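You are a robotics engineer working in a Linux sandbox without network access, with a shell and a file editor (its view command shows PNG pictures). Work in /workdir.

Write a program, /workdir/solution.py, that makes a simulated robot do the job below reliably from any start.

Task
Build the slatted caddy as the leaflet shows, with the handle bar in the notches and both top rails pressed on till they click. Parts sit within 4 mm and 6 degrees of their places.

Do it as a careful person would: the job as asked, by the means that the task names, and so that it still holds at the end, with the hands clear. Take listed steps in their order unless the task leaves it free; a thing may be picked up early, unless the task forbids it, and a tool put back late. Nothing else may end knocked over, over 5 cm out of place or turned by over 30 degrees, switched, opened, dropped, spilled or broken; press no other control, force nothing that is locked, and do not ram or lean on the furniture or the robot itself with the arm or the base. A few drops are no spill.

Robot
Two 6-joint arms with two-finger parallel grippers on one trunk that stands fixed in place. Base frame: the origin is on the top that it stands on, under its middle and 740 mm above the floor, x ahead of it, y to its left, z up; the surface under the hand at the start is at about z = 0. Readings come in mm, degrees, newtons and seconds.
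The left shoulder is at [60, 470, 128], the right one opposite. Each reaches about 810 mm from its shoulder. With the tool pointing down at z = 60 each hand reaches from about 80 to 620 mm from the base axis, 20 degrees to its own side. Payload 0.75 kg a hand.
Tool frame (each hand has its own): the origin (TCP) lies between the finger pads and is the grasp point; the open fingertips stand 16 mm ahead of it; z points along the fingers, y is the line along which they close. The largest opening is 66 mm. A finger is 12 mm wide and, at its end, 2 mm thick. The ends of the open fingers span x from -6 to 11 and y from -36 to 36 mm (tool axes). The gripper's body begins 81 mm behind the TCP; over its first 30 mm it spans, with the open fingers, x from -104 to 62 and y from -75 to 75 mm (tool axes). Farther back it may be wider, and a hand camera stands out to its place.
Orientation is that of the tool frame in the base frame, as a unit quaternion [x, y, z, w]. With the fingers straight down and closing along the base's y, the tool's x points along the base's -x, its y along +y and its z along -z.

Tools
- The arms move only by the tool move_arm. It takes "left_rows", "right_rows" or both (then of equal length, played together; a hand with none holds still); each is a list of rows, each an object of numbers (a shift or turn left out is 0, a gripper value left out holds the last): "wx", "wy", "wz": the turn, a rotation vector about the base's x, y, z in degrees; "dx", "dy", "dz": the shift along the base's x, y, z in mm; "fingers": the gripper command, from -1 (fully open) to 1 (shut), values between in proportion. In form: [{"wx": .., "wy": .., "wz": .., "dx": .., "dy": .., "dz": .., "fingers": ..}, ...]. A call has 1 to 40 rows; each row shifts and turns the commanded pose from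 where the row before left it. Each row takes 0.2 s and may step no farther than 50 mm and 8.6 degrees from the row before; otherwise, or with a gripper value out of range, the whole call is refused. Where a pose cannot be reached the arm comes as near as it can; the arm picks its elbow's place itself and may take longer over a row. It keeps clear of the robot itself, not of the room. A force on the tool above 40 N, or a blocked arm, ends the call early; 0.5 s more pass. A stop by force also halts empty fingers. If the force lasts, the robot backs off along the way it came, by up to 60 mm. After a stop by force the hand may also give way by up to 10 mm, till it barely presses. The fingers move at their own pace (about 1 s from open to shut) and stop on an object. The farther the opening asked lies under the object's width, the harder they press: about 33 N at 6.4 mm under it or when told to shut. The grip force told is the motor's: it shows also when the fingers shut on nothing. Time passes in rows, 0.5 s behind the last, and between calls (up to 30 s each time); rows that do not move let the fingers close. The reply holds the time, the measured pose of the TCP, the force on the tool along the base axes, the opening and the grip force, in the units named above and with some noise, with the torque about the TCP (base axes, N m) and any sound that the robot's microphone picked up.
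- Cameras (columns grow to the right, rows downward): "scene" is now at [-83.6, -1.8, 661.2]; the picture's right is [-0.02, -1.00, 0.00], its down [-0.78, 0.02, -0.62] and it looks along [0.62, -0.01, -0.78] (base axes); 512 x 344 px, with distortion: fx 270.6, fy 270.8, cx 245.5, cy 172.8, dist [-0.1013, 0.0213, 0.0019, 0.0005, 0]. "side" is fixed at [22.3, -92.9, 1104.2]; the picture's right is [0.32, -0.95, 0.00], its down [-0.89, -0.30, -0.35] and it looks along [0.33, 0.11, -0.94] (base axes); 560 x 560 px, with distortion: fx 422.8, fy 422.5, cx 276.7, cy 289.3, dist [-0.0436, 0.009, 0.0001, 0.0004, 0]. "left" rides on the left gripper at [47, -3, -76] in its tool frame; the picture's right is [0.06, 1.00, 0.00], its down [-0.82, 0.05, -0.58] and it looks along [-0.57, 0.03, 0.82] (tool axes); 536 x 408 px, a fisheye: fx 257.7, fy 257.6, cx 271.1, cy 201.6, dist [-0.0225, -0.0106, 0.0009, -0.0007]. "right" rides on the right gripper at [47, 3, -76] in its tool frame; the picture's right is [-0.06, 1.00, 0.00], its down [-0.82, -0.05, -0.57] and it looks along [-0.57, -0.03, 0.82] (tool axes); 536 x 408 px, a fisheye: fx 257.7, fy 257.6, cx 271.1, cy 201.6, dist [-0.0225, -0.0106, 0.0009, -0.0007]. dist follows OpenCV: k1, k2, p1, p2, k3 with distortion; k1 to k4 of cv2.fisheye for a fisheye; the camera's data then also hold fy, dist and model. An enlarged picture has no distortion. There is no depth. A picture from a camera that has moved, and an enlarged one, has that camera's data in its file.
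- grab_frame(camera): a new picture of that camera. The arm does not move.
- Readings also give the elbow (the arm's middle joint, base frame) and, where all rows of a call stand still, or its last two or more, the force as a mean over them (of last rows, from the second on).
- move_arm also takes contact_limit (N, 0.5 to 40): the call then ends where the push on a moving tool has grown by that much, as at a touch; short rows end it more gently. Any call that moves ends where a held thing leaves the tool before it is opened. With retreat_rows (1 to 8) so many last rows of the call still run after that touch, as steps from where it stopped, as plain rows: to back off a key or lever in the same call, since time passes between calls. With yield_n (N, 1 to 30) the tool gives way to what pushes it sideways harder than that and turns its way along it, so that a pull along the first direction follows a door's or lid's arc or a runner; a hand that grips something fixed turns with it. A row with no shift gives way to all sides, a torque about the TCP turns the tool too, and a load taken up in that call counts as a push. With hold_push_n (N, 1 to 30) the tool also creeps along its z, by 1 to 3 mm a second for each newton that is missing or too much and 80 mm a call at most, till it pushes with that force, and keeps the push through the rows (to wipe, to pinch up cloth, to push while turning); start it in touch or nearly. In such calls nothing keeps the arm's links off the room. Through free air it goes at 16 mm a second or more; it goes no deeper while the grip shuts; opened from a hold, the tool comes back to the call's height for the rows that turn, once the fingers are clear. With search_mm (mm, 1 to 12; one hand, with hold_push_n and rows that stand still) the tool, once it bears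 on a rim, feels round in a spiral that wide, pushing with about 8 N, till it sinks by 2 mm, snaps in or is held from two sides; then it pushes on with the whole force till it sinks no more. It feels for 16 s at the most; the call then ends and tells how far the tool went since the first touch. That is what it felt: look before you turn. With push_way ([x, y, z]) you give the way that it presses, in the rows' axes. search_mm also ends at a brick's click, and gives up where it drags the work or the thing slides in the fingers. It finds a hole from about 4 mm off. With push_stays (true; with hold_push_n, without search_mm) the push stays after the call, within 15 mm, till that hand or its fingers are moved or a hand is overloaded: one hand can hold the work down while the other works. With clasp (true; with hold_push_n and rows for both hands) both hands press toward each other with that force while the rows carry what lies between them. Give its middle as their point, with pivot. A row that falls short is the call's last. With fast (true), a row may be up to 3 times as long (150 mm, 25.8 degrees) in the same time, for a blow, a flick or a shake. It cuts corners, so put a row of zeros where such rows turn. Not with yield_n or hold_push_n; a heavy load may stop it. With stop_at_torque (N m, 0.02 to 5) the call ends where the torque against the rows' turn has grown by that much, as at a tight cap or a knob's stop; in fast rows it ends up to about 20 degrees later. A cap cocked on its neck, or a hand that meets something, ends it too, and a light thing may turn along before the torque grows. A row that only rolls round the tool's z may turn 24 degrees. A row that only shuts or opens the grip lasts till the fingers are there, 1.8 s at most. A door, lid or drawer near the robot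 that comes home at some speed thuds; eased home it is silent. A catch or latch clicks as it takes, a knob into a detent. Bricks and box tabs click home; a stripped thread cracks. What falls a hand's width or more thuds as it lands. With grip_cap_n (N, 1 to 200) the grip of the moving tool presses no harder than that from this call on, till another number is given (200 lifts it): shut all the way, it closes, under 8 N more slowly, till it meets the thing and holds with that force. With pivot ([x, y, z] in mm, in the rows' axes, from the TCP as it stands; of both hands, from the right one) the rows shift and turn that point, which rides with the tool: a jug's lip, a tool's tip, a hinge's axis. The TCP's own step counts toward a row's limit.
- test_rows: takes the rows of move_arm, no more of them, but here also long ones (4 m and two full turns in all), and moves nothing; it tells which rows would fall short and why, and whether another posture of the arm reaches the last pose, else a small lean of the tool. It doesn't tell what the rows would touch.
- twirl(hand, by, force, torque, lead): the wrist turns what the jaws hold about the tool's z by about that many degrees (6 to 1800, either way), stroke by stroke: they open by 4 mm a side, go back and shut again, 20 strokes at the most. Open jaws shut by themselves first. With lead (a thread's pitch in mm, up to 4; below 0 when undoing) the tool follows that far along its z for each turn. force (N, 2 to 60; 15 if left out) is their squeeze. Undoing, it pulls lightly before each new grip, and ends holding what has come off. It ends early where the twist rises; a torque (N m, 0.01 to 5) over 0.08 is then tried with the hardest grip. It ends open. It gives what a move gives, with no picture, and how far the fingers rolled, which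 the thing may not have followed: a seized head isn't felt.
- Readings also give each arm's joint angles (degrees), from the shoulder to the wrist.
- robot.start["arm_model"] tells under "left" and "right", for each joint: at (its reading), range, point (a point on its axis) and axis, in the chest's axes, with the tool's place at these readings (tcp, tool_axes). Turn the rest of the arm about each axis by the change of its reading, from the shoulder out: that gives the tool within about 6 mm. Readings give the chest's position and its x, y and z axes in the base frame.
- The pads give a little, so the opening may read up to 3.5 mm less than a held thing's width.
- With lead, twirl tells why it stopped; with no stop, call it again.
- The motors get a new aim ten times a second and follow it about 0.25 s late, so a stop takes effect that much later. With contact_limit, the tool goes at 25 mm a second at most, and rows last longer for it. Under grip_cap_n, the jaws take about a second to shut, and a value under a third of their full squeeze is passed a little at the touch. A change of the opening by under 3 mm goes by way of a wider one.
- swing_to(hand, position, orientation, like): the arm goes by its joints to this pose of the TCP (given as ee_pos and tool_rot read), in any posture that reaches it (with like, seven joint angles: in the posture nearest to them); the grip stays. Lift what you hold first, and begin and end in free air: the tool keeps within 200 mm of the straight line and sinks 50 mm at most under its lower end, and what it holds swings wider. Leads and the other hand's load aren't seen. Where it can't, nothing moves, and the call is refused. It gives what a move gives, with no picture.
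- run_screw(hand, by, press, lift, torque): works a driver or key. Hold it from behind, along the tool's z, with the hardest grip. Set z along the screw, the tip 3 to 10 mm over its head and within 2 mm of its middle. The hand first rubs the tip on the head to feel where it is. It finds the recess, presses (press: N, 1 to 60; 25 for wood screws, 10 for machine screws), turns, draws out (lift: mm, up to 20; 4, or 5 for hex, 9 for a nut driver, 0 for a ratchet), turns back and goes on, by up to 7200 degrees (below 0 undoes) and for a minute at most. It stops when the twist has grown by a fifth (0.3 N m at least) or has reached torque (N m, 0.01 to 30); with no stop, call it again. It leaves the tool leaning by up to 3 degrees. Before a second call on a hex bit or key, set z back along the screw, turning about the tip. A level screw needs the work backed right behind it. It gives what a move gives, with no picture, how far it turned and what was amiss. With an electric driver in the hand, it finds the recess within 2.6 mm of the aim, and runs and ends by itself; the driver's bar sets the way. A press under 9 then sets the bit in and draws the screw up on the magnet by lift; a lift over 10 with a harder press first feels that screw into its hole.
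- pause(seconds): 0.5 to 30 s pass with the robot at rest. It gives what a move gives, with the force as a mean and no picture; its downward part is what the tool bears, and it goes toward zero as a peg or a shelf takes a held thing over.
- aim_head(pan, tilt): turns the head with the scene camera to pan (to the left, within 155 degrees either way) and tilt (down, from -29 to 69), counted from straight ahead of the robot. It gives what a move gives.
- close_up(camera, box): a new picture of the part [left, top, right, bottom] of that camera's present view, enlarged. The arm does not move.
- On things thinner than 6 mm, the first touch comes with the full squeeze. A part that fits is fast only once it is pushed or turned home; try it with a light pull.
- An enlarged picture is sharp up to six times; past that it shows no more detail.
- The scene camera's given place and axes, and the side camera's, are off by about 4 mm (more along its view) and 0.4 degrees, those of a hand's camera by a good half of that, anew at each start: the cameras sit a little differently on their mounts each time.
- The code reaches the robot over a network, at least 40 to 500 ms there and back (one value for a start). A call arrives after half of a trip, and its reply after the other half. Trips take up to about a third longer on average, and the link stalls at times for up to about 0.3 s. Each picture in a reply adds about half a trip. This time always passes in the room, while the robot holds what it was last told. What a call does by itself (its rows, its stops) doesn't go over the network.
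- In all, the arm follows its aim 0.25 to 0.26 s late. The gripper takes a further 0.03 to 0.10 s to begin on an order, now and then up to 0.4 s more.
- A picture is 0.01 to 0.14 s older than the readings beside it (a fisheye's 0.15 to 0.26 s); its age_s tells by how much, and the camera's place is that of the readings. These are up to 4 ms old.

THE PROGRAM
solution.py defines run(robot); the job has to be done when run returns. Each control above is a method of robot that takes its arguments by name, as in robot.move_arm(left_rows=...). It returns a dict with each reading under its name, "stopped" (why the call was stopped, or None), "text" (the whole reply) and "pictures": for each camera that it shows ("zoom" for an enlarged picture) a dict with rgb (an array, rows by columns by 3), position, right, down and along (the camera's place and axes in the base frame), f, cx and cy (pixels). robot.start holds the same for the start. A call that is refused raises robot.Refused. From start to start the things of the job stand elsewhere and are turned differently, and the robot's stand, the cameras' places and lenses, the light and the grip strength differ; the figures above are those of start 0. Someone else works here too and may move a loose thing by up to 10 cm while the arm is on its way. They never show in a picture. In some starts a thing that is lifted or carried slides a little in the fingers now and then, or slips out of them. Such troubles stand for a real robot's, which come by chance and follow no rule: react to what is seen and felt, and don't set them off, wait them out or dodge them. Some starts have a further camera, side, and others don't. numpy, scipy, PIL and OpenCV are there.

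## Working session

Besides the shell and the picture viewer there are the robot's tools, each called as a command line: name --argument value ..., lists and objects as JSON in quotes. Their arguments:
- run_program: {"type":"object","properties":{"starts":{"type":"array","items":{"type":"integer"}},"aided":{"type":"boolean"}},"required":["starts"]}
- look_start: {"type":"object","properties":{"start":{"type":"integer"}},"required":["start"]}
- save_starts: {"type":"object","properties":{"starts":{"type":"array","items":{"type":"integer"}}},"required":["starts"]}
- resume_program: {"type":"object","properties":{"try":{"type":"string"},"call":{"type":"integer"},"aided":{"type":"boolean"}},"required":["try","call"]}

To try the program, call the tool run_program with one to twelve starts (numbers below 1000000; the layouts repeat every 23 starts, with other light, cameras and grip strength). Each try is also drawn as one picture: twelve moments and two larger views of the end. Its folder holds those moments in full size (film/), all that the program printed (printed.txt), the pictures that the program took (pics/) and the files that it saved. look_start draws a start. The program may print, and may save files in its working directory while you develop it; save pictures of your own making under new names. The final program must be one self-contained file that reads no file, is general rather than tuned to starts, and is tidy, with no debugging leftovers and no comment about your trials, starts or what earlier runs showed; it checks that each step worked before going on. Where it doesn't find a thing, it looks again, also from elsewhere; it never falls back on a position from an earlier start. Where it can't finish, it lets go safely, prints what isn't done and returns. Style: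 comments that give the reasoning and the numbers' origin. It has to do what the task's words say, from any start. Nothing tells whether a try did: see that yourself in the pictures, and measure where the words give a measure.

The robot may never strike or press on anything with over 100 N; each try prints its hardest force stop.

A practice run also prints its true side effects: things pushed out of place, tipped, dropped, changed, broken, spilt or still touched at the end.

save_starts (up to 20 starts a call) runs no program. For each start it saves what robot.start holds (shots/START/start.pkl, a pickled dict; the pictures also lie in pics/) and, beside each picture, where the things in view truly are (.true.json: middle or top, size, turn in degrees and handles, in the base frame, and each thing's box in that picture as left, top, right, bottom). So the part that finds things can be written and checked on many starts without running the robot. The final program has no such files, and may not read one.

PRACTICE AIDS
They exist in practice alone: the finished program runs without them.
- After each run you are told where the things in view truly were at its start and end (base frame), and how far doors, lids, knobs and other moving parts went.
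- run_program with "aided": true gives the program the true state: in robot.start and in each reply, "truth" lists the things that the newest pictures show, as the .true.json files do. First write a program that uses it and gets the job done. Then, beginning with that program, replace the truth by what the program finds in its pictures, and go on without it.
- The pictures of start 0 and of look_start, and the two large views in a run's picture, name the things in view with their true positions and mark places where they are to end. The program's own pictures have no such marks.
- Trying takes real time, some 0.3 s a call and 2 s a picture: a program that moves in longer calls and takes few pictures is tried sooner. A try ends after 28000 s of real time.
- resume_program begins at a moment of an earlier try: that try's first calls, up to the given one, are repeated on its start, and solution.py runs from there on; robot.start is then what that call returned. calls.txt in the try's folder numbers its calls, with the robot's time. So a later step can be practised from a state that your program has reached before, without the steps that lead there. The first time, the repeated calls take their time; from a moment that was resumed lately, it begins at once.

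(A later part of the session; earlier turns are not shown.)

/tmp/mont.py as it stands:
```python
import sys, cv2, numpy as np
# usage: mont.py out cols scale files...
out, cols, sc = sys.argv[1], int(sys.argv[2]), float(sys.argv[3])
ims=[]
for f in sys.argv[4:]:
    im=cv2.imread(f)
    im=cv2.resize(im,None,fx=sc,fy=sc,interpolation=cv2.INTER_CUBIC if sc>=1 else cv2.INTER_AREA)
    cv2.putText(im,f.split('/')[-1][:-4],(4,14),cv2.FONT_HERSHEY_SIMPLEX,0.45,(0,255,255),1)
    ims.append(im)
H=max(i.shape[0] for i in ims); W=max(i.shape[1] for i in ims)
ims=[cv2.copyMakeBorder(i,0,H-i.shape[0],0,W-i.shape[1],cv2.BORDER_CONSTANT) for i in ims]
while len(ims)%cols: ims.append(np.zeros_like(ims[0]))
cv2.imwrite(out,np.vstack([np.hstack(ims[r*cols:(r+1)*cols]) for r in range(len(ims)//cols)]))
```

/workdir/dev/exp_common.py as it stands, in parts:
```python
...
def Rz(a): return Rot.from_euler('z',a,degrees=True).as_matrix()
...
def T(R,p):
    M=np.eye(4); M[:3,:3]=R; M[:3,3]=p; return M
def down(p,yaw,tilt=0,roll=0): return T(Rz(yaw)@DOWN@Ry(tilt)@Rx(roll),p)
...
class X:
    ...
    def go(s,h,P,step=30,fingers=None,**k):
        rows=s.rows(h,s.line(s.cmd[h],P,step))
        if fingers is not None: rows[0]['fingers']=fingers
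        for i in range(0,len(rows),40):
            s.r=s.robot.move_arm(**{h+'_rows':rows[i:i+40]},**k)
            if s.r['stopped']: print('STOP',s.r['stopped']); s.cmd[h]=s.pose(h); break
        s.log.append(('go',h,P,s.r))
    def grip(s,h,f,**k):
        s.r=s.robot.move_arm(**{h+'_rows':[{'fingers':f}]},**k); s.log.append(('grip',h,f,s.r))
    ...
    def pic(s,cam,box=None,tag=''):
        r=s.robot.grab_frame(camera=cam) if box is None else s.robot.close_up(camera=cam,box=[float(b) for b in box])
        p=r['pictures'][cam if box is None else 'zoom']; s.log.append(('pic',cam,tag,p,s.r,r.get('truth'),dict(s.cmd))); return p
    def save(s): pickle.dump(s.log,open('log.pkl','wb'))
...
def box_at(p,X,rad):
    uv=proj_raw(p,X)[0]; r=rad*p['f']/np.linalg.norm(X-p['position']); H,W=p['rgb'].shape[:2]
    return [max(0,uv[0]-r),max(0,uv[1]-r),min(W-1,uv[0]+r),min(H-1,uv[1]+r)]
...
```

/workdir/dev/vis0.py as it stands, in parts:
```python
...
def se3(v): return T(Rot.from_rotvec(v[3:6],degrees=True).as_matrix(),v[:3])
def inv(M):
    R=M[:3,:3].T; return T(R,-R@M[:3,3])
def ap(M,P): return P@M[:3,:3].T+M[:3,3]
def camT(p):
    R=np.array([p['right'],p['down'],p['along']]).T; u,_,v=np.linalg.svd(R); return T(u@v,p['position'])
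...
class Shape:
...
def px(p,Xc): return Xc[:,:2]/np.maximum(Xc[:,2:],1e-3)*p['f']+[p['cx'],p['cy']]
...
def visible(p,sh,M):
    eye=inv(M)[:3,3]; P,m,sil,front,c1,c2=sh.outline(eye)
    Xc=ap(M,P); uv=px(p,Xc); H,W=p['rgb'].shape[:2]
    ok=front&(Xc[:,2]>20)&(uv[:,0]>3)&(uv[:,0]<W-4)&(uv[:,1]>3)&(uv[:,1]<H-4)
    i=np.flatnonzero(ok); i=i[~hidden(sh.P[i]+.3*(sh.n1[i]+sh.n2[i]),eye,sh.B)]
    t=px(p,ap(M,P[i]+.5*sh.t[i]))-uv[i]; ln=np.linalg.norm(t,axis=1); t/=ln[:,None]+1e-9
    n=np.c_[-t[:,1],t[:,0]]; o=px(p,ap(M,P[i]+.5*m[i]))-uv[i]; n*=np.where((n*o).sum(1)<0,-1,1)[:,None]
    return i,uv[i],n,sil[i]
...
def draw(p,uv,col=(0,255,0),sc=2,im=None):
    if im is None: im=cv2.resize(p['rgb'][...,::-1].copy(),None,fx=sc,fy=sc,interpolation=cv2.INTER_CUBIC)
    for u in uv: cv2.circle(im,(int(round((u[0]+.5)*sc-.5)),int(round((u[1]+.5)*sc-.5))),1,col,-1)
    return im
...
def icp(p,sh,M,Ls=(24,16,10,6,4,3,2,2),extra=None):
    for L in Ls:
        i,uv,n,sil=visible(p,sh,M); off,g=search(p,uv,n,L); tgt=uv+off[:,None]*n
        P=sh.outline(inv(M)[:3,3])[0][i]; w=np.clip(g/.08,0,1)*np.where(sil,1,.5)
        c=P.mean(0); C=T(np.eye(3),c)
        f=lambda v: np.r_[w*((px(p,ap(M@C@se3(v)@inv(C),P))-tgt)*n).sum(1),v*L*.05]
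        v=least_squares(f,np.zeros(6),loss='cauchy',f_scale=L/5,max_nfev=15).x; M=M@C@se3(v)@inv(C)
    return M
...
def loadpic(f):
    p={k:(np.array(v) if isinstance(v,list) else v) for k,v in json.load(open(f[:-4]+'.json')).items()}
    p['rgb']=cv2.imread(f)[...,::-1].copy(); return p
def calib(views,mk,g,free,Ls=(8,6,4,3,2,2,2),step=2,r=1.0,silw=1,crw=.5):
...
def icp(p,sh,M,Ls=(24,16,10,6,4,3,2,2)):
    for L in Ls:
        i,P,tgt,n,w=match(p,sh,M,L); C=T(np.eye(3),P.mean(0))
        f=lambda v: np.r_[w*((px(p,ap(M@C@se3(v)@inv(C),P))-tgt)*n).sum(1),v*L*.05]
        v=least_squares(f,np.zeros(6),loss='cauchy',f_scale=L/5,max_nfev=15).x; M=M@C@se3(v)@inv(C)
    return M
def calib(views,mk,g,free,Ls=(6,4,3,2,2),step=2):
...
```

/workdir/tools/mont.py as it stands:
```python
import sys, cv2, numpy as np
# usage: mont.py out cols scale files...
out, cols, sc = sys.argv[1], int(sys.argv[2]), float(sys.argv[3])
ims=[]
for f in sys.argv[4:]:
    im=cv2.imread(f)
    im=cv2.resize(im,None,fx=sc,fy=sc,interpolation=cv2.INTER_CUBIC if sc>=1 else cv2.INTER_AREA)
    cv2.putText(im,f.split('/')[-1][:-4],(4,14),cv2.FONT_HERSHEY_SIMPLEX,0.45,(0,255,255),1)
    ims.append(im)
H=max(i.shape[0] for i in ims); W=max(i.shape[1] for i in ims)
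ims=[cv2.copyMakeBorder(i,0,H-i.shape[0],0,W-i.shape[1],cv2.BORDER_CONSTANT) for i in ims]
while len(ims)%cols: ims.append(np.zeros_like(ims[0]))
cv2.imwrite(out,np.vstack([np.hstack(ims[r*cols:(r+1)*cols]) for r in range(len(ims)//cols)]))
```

```bash
cd /workdir; cat > solution.py <<'E'
import sys; sys.path.insert(0,'/workdir/dev')
from exp_common import *
def run(robot):
    x=X(robot); h='left'
    try:
        sc=robot.start['pictures']['scene']
        def reach(h,P):
            A=x.cmd[h]; d=P[:3,3]-A[:3,3]; w=Rot.from_matrix(P[:3,:3]@A[:3,:3].T).as_rotvec(degrees=True)
            r=robot.test_rows(**{h+'_rows':[dict(dx=float(d[0]),dy=float(d[1]),dz=float(d[2]),wx=float(w[0]),wy=float(w[1]),wz=float(w[2]))]})
            return r['text'][:150]
        for yaw in (0,-90,90):
            for X0 in (140,110,85): print('L',yaw,X0,reach('left',down([X0,0,60],yaw)))
        for yaw in (0,-90,90):
            for P in ([210,-470,17],[180,-470,17],[60,-320,17],[60,-290,17]): print('R',yaw,P,reach('right',down(P,yaw)))
        # show the gripper square to the scene camera
        c=np.array([230,140,330.]); v=c-sc['position']; v/=np.linalg.norm(v)
        z=np.array([0,0,-1.]); z=np.cross(v,np.cross(z,v)); z/=np.linalg.norm(z)
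        for k,tag in enumerate(('front','side')):
            xx=-v if k==0 else np.cross(z,v); P=T(np.array([xx,np.cross(z,xx),z]).T,c+70*z)
            x.go(h,P); x.pic('scene',box_at(sc,c,125),tag=tag)
            if k==0:
                x.pic(h,[60,0,480,400],tag='open'); x.grip(h,0.6); x.pic('scene',box_at(sc,c,125),tag='front2'); x.pic(h,[60,0,480,400],tag='shut'); x.grip(h,-1)
        x.go(h,down([350,330,250],0))
        x.go(h,down([560,330,130],0)); x.pic(h,[110,0,430,260],tag='bar')
        x.go(h,down([570,400,100],-58)); x.pic(h,[110,0,430,260],tag='bar')
        x.go(h,down([300,357,200],0)); x.pic(h,[110,0,430,260],tag='long')
        x.go(h,down([282,357,180],-101)); x.pic(h,[110,0,430,260],tag='long')
        h='right'
        x.go(h,down([400,-380,130],124)); x.pic(h,[110,0,430,260],tag='rail')
        x.go(h,down([400,-400,110],34)); x.pic(h,[110,0,430,260],tag='rail')
        x.go(h,down([300,-250,220],34))
        x.go(h,down([270,-190,170],90)); x.pic(h,[110,0,430,260],tag='short')
        x.go(h,down([230,-190,150],0)); x.pic(h,[110,0,430,260],tag='short')
        x.r=robot.aim_head(pan=0,tilt=58); print(x.r['text'][-200:]); x.pic('scene',tag='aimed')
    finally: x.save()
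E
```

```text
(no output)
```

run_program --starts '[0]'

```text
start 0: the program ran to its end; ended at 53 s after 50 calls; force stops 0; side effects: none; picture: runs/009_start0/film.png
truly, at the start (base frame, mm): caddy base middle [249.0, 59.0, 59.0], turned 142.0 degrees; long side slat middle [205.0, 372.0, 31.0], turned -101.0 degrees; plain end slat middle [378.0, -170.0, 31.0], turned -90.0 degrees; long side slat middle [256.0, 362.0, 31.0], turned -101.0 degrees; plain end slat middle [326.0, -170.0, 31.0], turned -90.0 degrees; long side slat middle [307.0, 352.0, 31.0], turned -101.0 degrees; notched end slat middle [274.0, -170.0, 31.0], turned -90.0 degrees; long side slat middle [358.0, 342.0, 31.0], turned -101.0 degrees; notched end slat middle [222.0, -170.0, 31.0], turned -90.0 degrees; handle bar middle [640.0, 339.0, 9.0], turned -58.0 degrees; top rail middle [196.0, -295.0, 8.0], turned 113.0 degrees; top rail middle [411.0, -397.0, 8.0], turned 34.0 degrees; slat holder middle [282.0, 357.0, 10.0], turned -101.0 degrees; slat holder middle [300.0, -170.0, 10.0], turned -90.0 degrees
truly, at the end (base frame, mm): caddy base middle [249.0, 59.0, 59.0], turned 142.0 degrees; long side slat middle [205.0, 372.0, 31.0], turned -101.0 degrees; plain end slat middle [378.0, -170.0, 31.0], turned -90.0 degrees; long side slat middle [256.0, 362.0, 31.0], turned -101.0 degrees; plain end slat middle [326.0, -170.0, 31.0], turned -90.0 degrees; long side slat middle [307.0, 352.0, 31.0], turned -101.0 degrees; notched end slat middle [274.0, -170.0, 31.0], turned -90.0 degrees; long side slat middle [358.0, 342.0, 31.0], turned -101.0 degrees; notched end slat middle [222.0, -170.0, 31.0], turned -90.0 degrees; handle bar middle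 [640.0, 339.0, 9.0], turned -58.0 degrees; top rail middle [196.0, -295.0, 8.0], turned 113.0 degrees; top rail middle [411.0, -397.0, 8.0], turned 34.0 degrees; slat holder middle [300.0, -170.0, 10.0], turned -90.0 degrees; slat holder middle [282.0, 357.0, 10.0], turned -101.0 degrees; leaflet middle [617.0, -31.0, 133.0], turned -88.0 degrees
L 0 140 every row is in reach
L 0 110 every row is in reach
L 0 85 every row is in reach
L -90 140 every row is in reach
L -90 110 every row is in reach
L -90 85 every row is in reach
L 90 140 every row is in reach
L 90 110 every row is in reach
L 90 85 left hand would fall short: row 1 (row 1: joint 6 at its end (1 is at the shoulder); short by 6.0 mm and 1.0 degrees; no clear posture reaches the las
R 0 [210, -470, 17] every row is in reach
R 0 [180, -470, 17] right hand would fall short: row 1 (row 1: the arm would meet the robot's body; short by 21.0 mm and 0.0 degrees; no clear posture reaches the last po
R 0 [60, -320, 17] right hand would fall short: row 1 (row 1: the arm would meet the robot's body; short by 140.0 mm and 0.0 degrees; no clear posture reaches the last p
R 0 [60, -290, 17] right hand would fall short: row 1 (row 1: the arm would meet the robot's body; short by 121.0 mm and 0.0 degrees; another posture of the arm reaches 
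R -90 [210, -470, 17] right hand would fall short: row 1 (row 1: the arm would meet the robot's body; short by 26.0 mm and 9.0 degrees; no clear posture reaches the last po
R -90 [180, -470, 17] right hand would fall short: row 1 (row 1: the arm would meet the robot's body; short by 55.0 mm and 17.0 degrees; no clear posture reaches the last p
R -90 [60, -320, 17] right hand would fall short: row 1 (row 1: the arm would meet the robot's body; short by 153.0 mm and 34.0 degrees; no clear posture reaches the last 
R -90 [60, -290, 17] right hand would fall short: row 1 (row 1: joint 6 at its end (1 is at the shoulder); short by 7.0 mm and 1.0 degrees; no clear posture reaches the la
R 90 [210, -470, 17] right hand would fall short: row 1 (row 1: the arm would meet the robot's body; short by 30.0 mm and 10.0 degrees; no clear posture reaches the last p
R 90 [180, -470, 17] right hand would fall short: row 1 (row 1: the arm would meet the robot's body; short by 56.0 mm and 17.0 degrees; no clear posture reaches the last p
R 90 [60, -320, 17] every row is in reach
R 90 [60, -290, 17] every row is in reach
1, -3.5, 0.0, 109.1, -0.9, 75.1, 59.2]
right_elbow: [83.0, -432.6, 431.0]
chest position: [-0.0, 0.0, 128.0]
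chest axes: [[1.0, 0.0, 0.0], [0.0, 1.0, 0.0], [0.0, 0.0, 1.0]]
head pan, tilt: [0.0, 58.0]
```

```bash
cd /workdir; d=$(ls -d runs/* | tail -1); cat $d/printed.txt | head -24; cat > /tmp/a.py <<E
import sys; sys.path.insert(0,'/workdir/dev')
from vis0 import *
log=pickle.load(open('$d/log.pkl','rb'))
k=0
for l in log:
    if l[0]=='pic' and l[2] in('front','side','front2'):
        p=l[3]; r=l[4]; tool=T(Rot.from_quat(r['left_tool_rot']).as_matrix(),r['left_ee_pos']); M=inv(camT(p))@tool
        im=cv2.resize((255*(p['rgb'][...,::-1]/255.)**.6).astype(np.uint8),None,fx=1.7,fy=1.7,interpolation=cv2.INTER_CUBIC)
        ax=0 if l[2]=='side' else 1
        for a in range(-120,121,20):
            for z in range(-180,21,20):
                P=np.zeros((1,3)); P[0,ax]=a; P[0,2]=z; u=(px(p,ap(M,P))[0]*1.7).astype(int)
                cv2.circle(im,tuple(map(int,u)),2 if a and z else 3,(0,255,255) if a and z else (0,0,255),-1)
                if z==20: cv2.putText(im,str(a),tuple(map(int,u)),0,.4,(0,0,255))
        cv2.imwrite(f'/tmp/g{k}.png',im); k+=1
    if l[0]=='pic' and l[2] in('shut',): cv2.imwrite('/tmp/g9.png',(255*(l[3]['rgb'][...,::-1]/255.)**.6).astype(np.uint8)); print(l[4]['left_opening'],{k:v for k,v in l[3].items() if k in('f','cx','cy')})
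E
python3 /tmp/a.py; python3 tools/mont.py /tmp/m1.png 2 1 /tmp/g[0129].png
```

```text
L 0 140 every row is in reach
L 0 110 every row is in reach
L 0 85 every row is in reach
L -90 140 every row is in reach
L -90 110 every row is in reach
L -90 85 every row is in reach
L 90 140 every row is in reach
L 90 110 every row is in reach
L 90 85 left hand would fall short: row 1 (row 1: joint 6 at its end (1 is at the shoulder); short by 6.0 mm and 1.0 degrees; no clear posture reaches the las
R 0 [210, -470, 17] every row is in reach
R 0 [180, -470, 17] right hand would fall short: row 1 (row 1: the arm would meet the robot's body; short by 21.0 mm and 0.0 degrees; no clear posture reaches the last po
R 0 [60, -320, 17] right hand would fall short: row 1 (row 1: the arm would meet the robot's body; short by 140.0 mm and 0.0 degrees; no clear posture reaches the last p
R 0 [60, -290, 17] right hand would fall short: row 1 (row 1: the arm would meet the robot's body; short by 121.0 mm and 0.0 degrees; another posture of the arm reaches 
R -90 [210, -470, 17] right hand would fall short: row 1 (row 1: the arm would meet the robot's body; short by 26.0 mm and 9.0 degrees; no clear posture reaches the last po
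R -90 [180, -470, 17] right hand would fall short: row 1 (row 1: the arm would meet the robot's body; short by 55.0 mm and 17.0 degrees; no clear posture reaches the last p
R -90 [60, -320, 17] right hand would fall short: row 1 (row 1: the arm would meet the robot's body; short by 153.0 mm and 34.0 degrees; no clear posture reaches the last 
R -90 [60, -290, 17] right hand would fall short: row 1 (row 1: joint 6 at its end (1 is at the shoulder); short by 7.0 mm and 1.0 degrees; no clear posture reaches the la
R 90 [210, -470, 17] right hand would fall short: row 1 (row 1: the arm would meet the robot's body; short by 30.0 mm and 10.0 degrees; no clear posture reaches the last p
R 90 [180, -470, 17] right hand would fall short: row 1 (row 1: the arm would meet the robot's body; short by 56.0 mm and 17.0 degrees; no clear posture reaches the last p
R 90 [60, -320, 17] every row is in reach
R 90 [60, -290, 17] every row is in reach
1, -3.5, 0.0, 109.1, -0.9, 75.1, 59.2]
right_elbow: [83.0, -432.6, 431.0]
chest position: [-0.0, 0.0, 128.0]
13.3 {'f': 125.0, 'cx': 267.8, 'cy': 267.8}
```

View /tmp/m1.png

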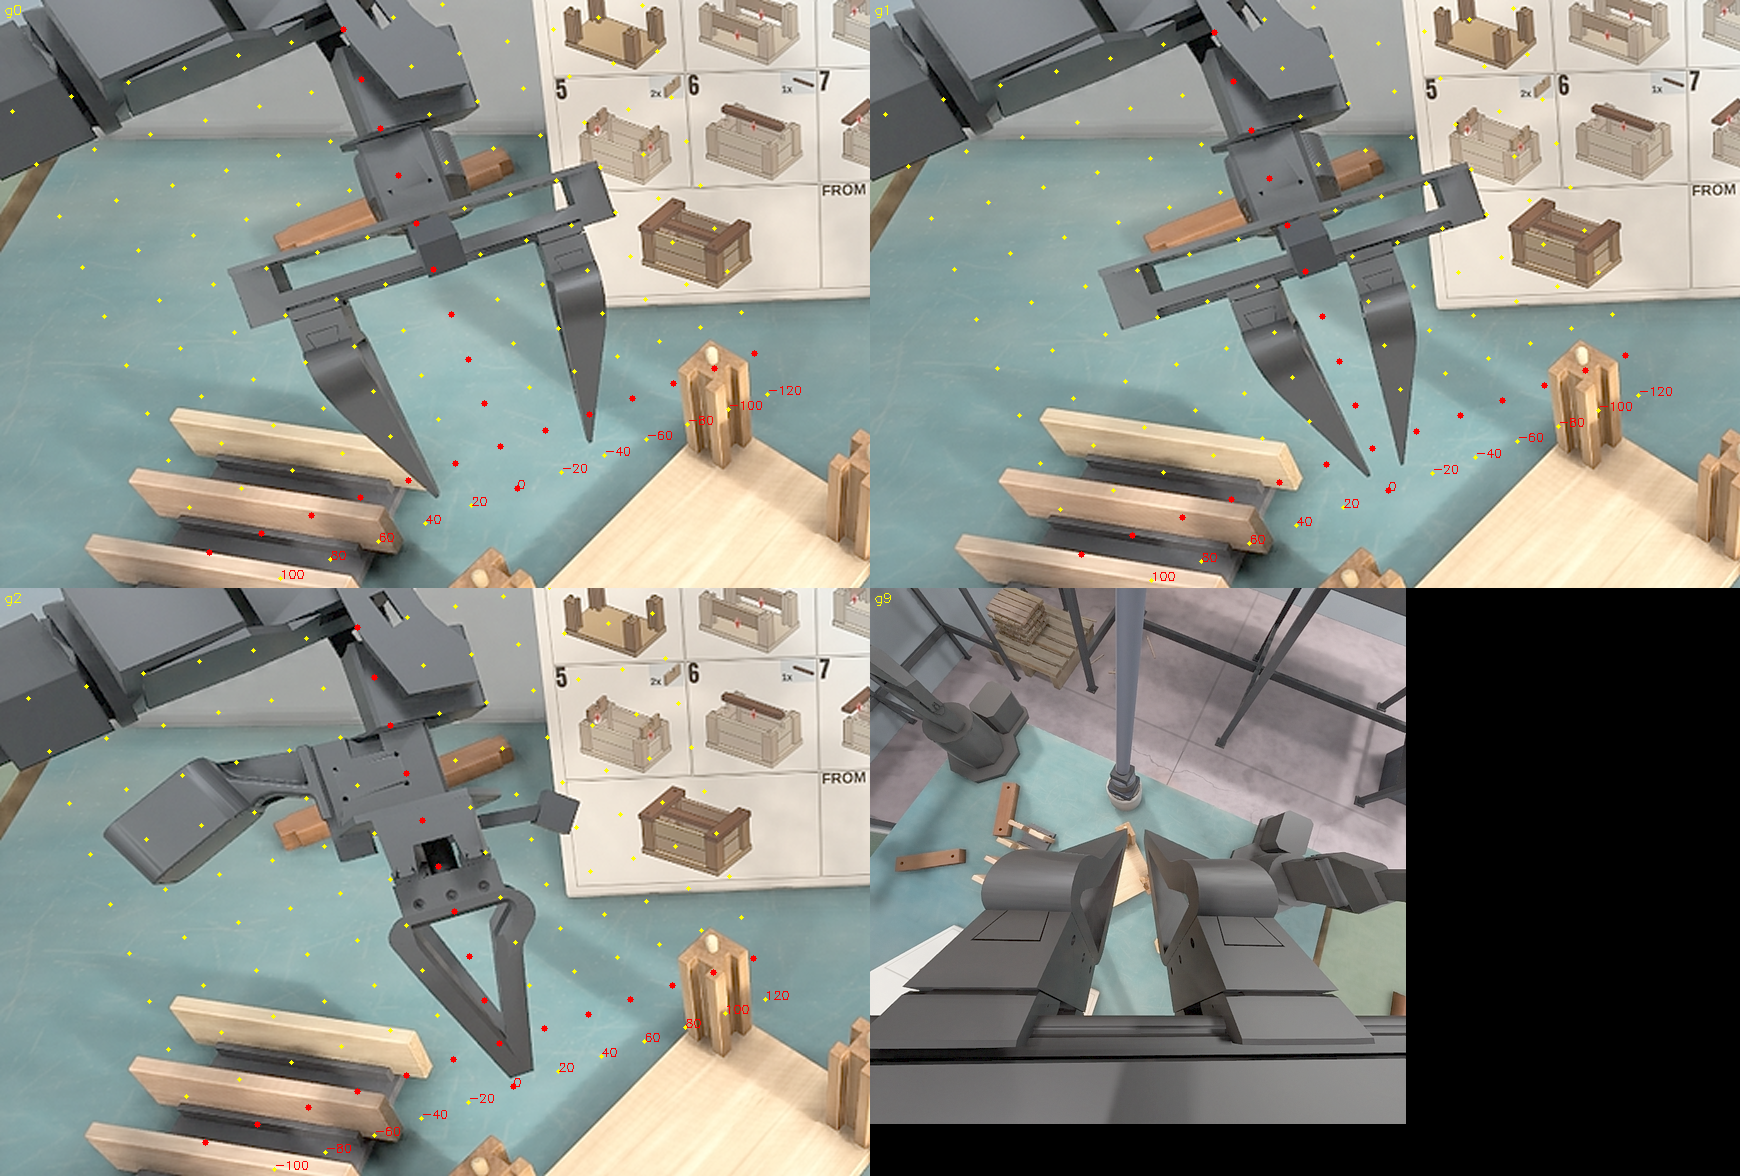

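```bash
cd /workdir
cat > /tmp/a.py <<'E'
import sys; sys.path.insert(0,'/workdir/dev')
from vis0 import *
log=pickle.load(open('runs/009_start0/log.pkl','rb'))
def pics(tag): return [l[3] for l in log if l[0]=='pic' and l[2]==tag]
def init(p,sh,W,hand=None):
    C=camT(p)
    if hand: 
        D={'left':[3,3,-4,.6,.2,-1.9],'right':[-3,5,-4,2.5,-1.2,1.8]}[hand]; C=T(se3(np.array(D))[:3,:3]@C[:3,:3],C[:3,3]+D[:3])
    return [p,icp(p,sh,inv(C)@W,Ls=(36,24,16,10,6,4,3))]
out=[]
def do(mk,g,free,W,ps):
    sh=Shape(mk(g[:-1]),1.5); views=[init(p,sh,W,h) for p,h in ps]
    g,sh=calib(views,mk,g,free,Ls=(4,3,2),step=1.5)
    for p,M in views:
        uv=visible(p,sh,M)[1]; im=draw(p,uv); lo=np.maximum(uv.min(0)*2-20,0).astype(int); hi=(uv.max(0)*2+20).astype(int); im=im[lo[1]:hi[1],lo[0]:hi[0]]
        s=440/max(im.shape[:2]); out.append(cv2.resize(im,None,fx=s,fy=s,interpolation=cv2.INTER_AREA))
    return views
Z='runs/003_start0/pics/%03d_zoom.png'
bar=lambda g:[[(-g[0],-g[1],-g[2]),(g[0],g[1],g[2])],[(g[0],-g[4],-g[2]),(g[3],g[4],g[2])],[(-g[0],-g[4],-g[2]),(-g[3],g[4],g[2])]]
do(bar,[92,14,8.5,106,11,1.],[0,1,2,4],T(Rz(-58),[640,339,8.5]),[(loadpic(Z%9),None)]+[(p,'left') for p in pics('bar')])
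rail=lambda g:[[(-g[0],-g[1],-g[2]),(g[0],g[1],g[2])]]
v=do(rail,[82,20,7.5,1.],[1,2],T(Rz(124),[411,-397,7.5]),[(p,'right') for p in pics('rail')])
v+=do(rail,[82,20,7.5,1.],[1,2],T(Rz(23),[196,-295,7.5]),[(loadpic(Z%10),None)])
for k,(p,M) in enumerate(v):
    K=np.array([[p['f'],0,p['cx']],[0,p['f'],p['cy']],[0,0,1]]); H=K@(M@np.array([[.2,0,-90],[0,.2,-25],[0,0,7.5],[0,0,1]]))[:3]
    im=cv2.warpPerspective(p['rgb'],H,(900,250),flags=cv2.WARP_INVERSE_MAP|cv2.INTER_CUBIC)[...,0].astype(float)
    for c in (140,760):
        w=im[85:165,c-40:c+40]; m=w<.65*np.median(w); ys,xs=np.nonzero(m)
        if len(xs): print('hole',(xs.mean()+c-40)*.2-90,(ys.mean()+85)*.2-25,'d',2*np.sqrt(m.sum()/np.pi)*.2)
def short(g):
    B=[]
    for k in range(4):
        y=(k-1.5)*g[5]
        if k>1: B+=[[(-g[0],y-g[1],8),(g[0],y+g[1],8+g[2])]]
        else: B+=[[(-g[0],y-g[1],8),(-g[3],y+g[1],8+g[2])],[(g[3],y-g[1],8),(g[0],y+g[1],8+g[2])],[(-g[3],y-g[1],8),(g[3],y+g[1],8+g[2]-g[4])]]
    return B
do(short,[52,6,45,12,17,52,1.],[0,1,2,3,4],T(Rz(-90),[300,-170,0]),[(loadpic(Z%7),None)]+[(p,'right') for p in pics('short')])
long=lambda g:[[(-g[0],(k-1.5)*g[3]-g[1],8),(g[0],(k-1.5)*g[3]+g[1],8+g[2])] for k in range(4)]
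do(long,[89.5,6,45,52,1.],[0,1,2],T(Rz(-101),[282,357,0]),[(loadpic(Z%8),None)]+[(p,'left') for p in pics('long')])
for k,im in enumerate(out): cv2.imwrite(f'/tmp/o{k:02d}.png',im)
E
rm /tmp/o*.png; python3 /tmp/a.py | grep -v '^[43] '; python3 tools/mont.py /tmp/m1.png 4 1 /tmp/o*.png
```

```text
2 [ 93.19  14.43   9.61 106.    11.73   1.  ] 0.14978441375985485
2 [82.   20.24  6.43  1.  ] 0.09418234400273715
2 [82.   20.2   6.06  1.  ] 0.12804029078405926
hole -64.60505548705302 0.16189889025893933 d 9.088882310956468
hole 64.91984536082475 0.022422680412372387 d 8.890596770586264
hole -64.77264276228419 0.34966799468791976 d 8.757850773725606
hole 64.69311433986104 0.5821857233101717 d 8.978949157481097
hole -65.22970742685672 -3.579294823705922 d 8.239486180902233
hole 63.32452543659835 -3.6200455580865594 d 8.189887619292977
2 [51.41  6.34 43.97 10.29 16.62 52.    1.  ] 0.1663156944625085
2 [89.07  6.43 37.72 52.    1.  ] 0.2201157486015778
```

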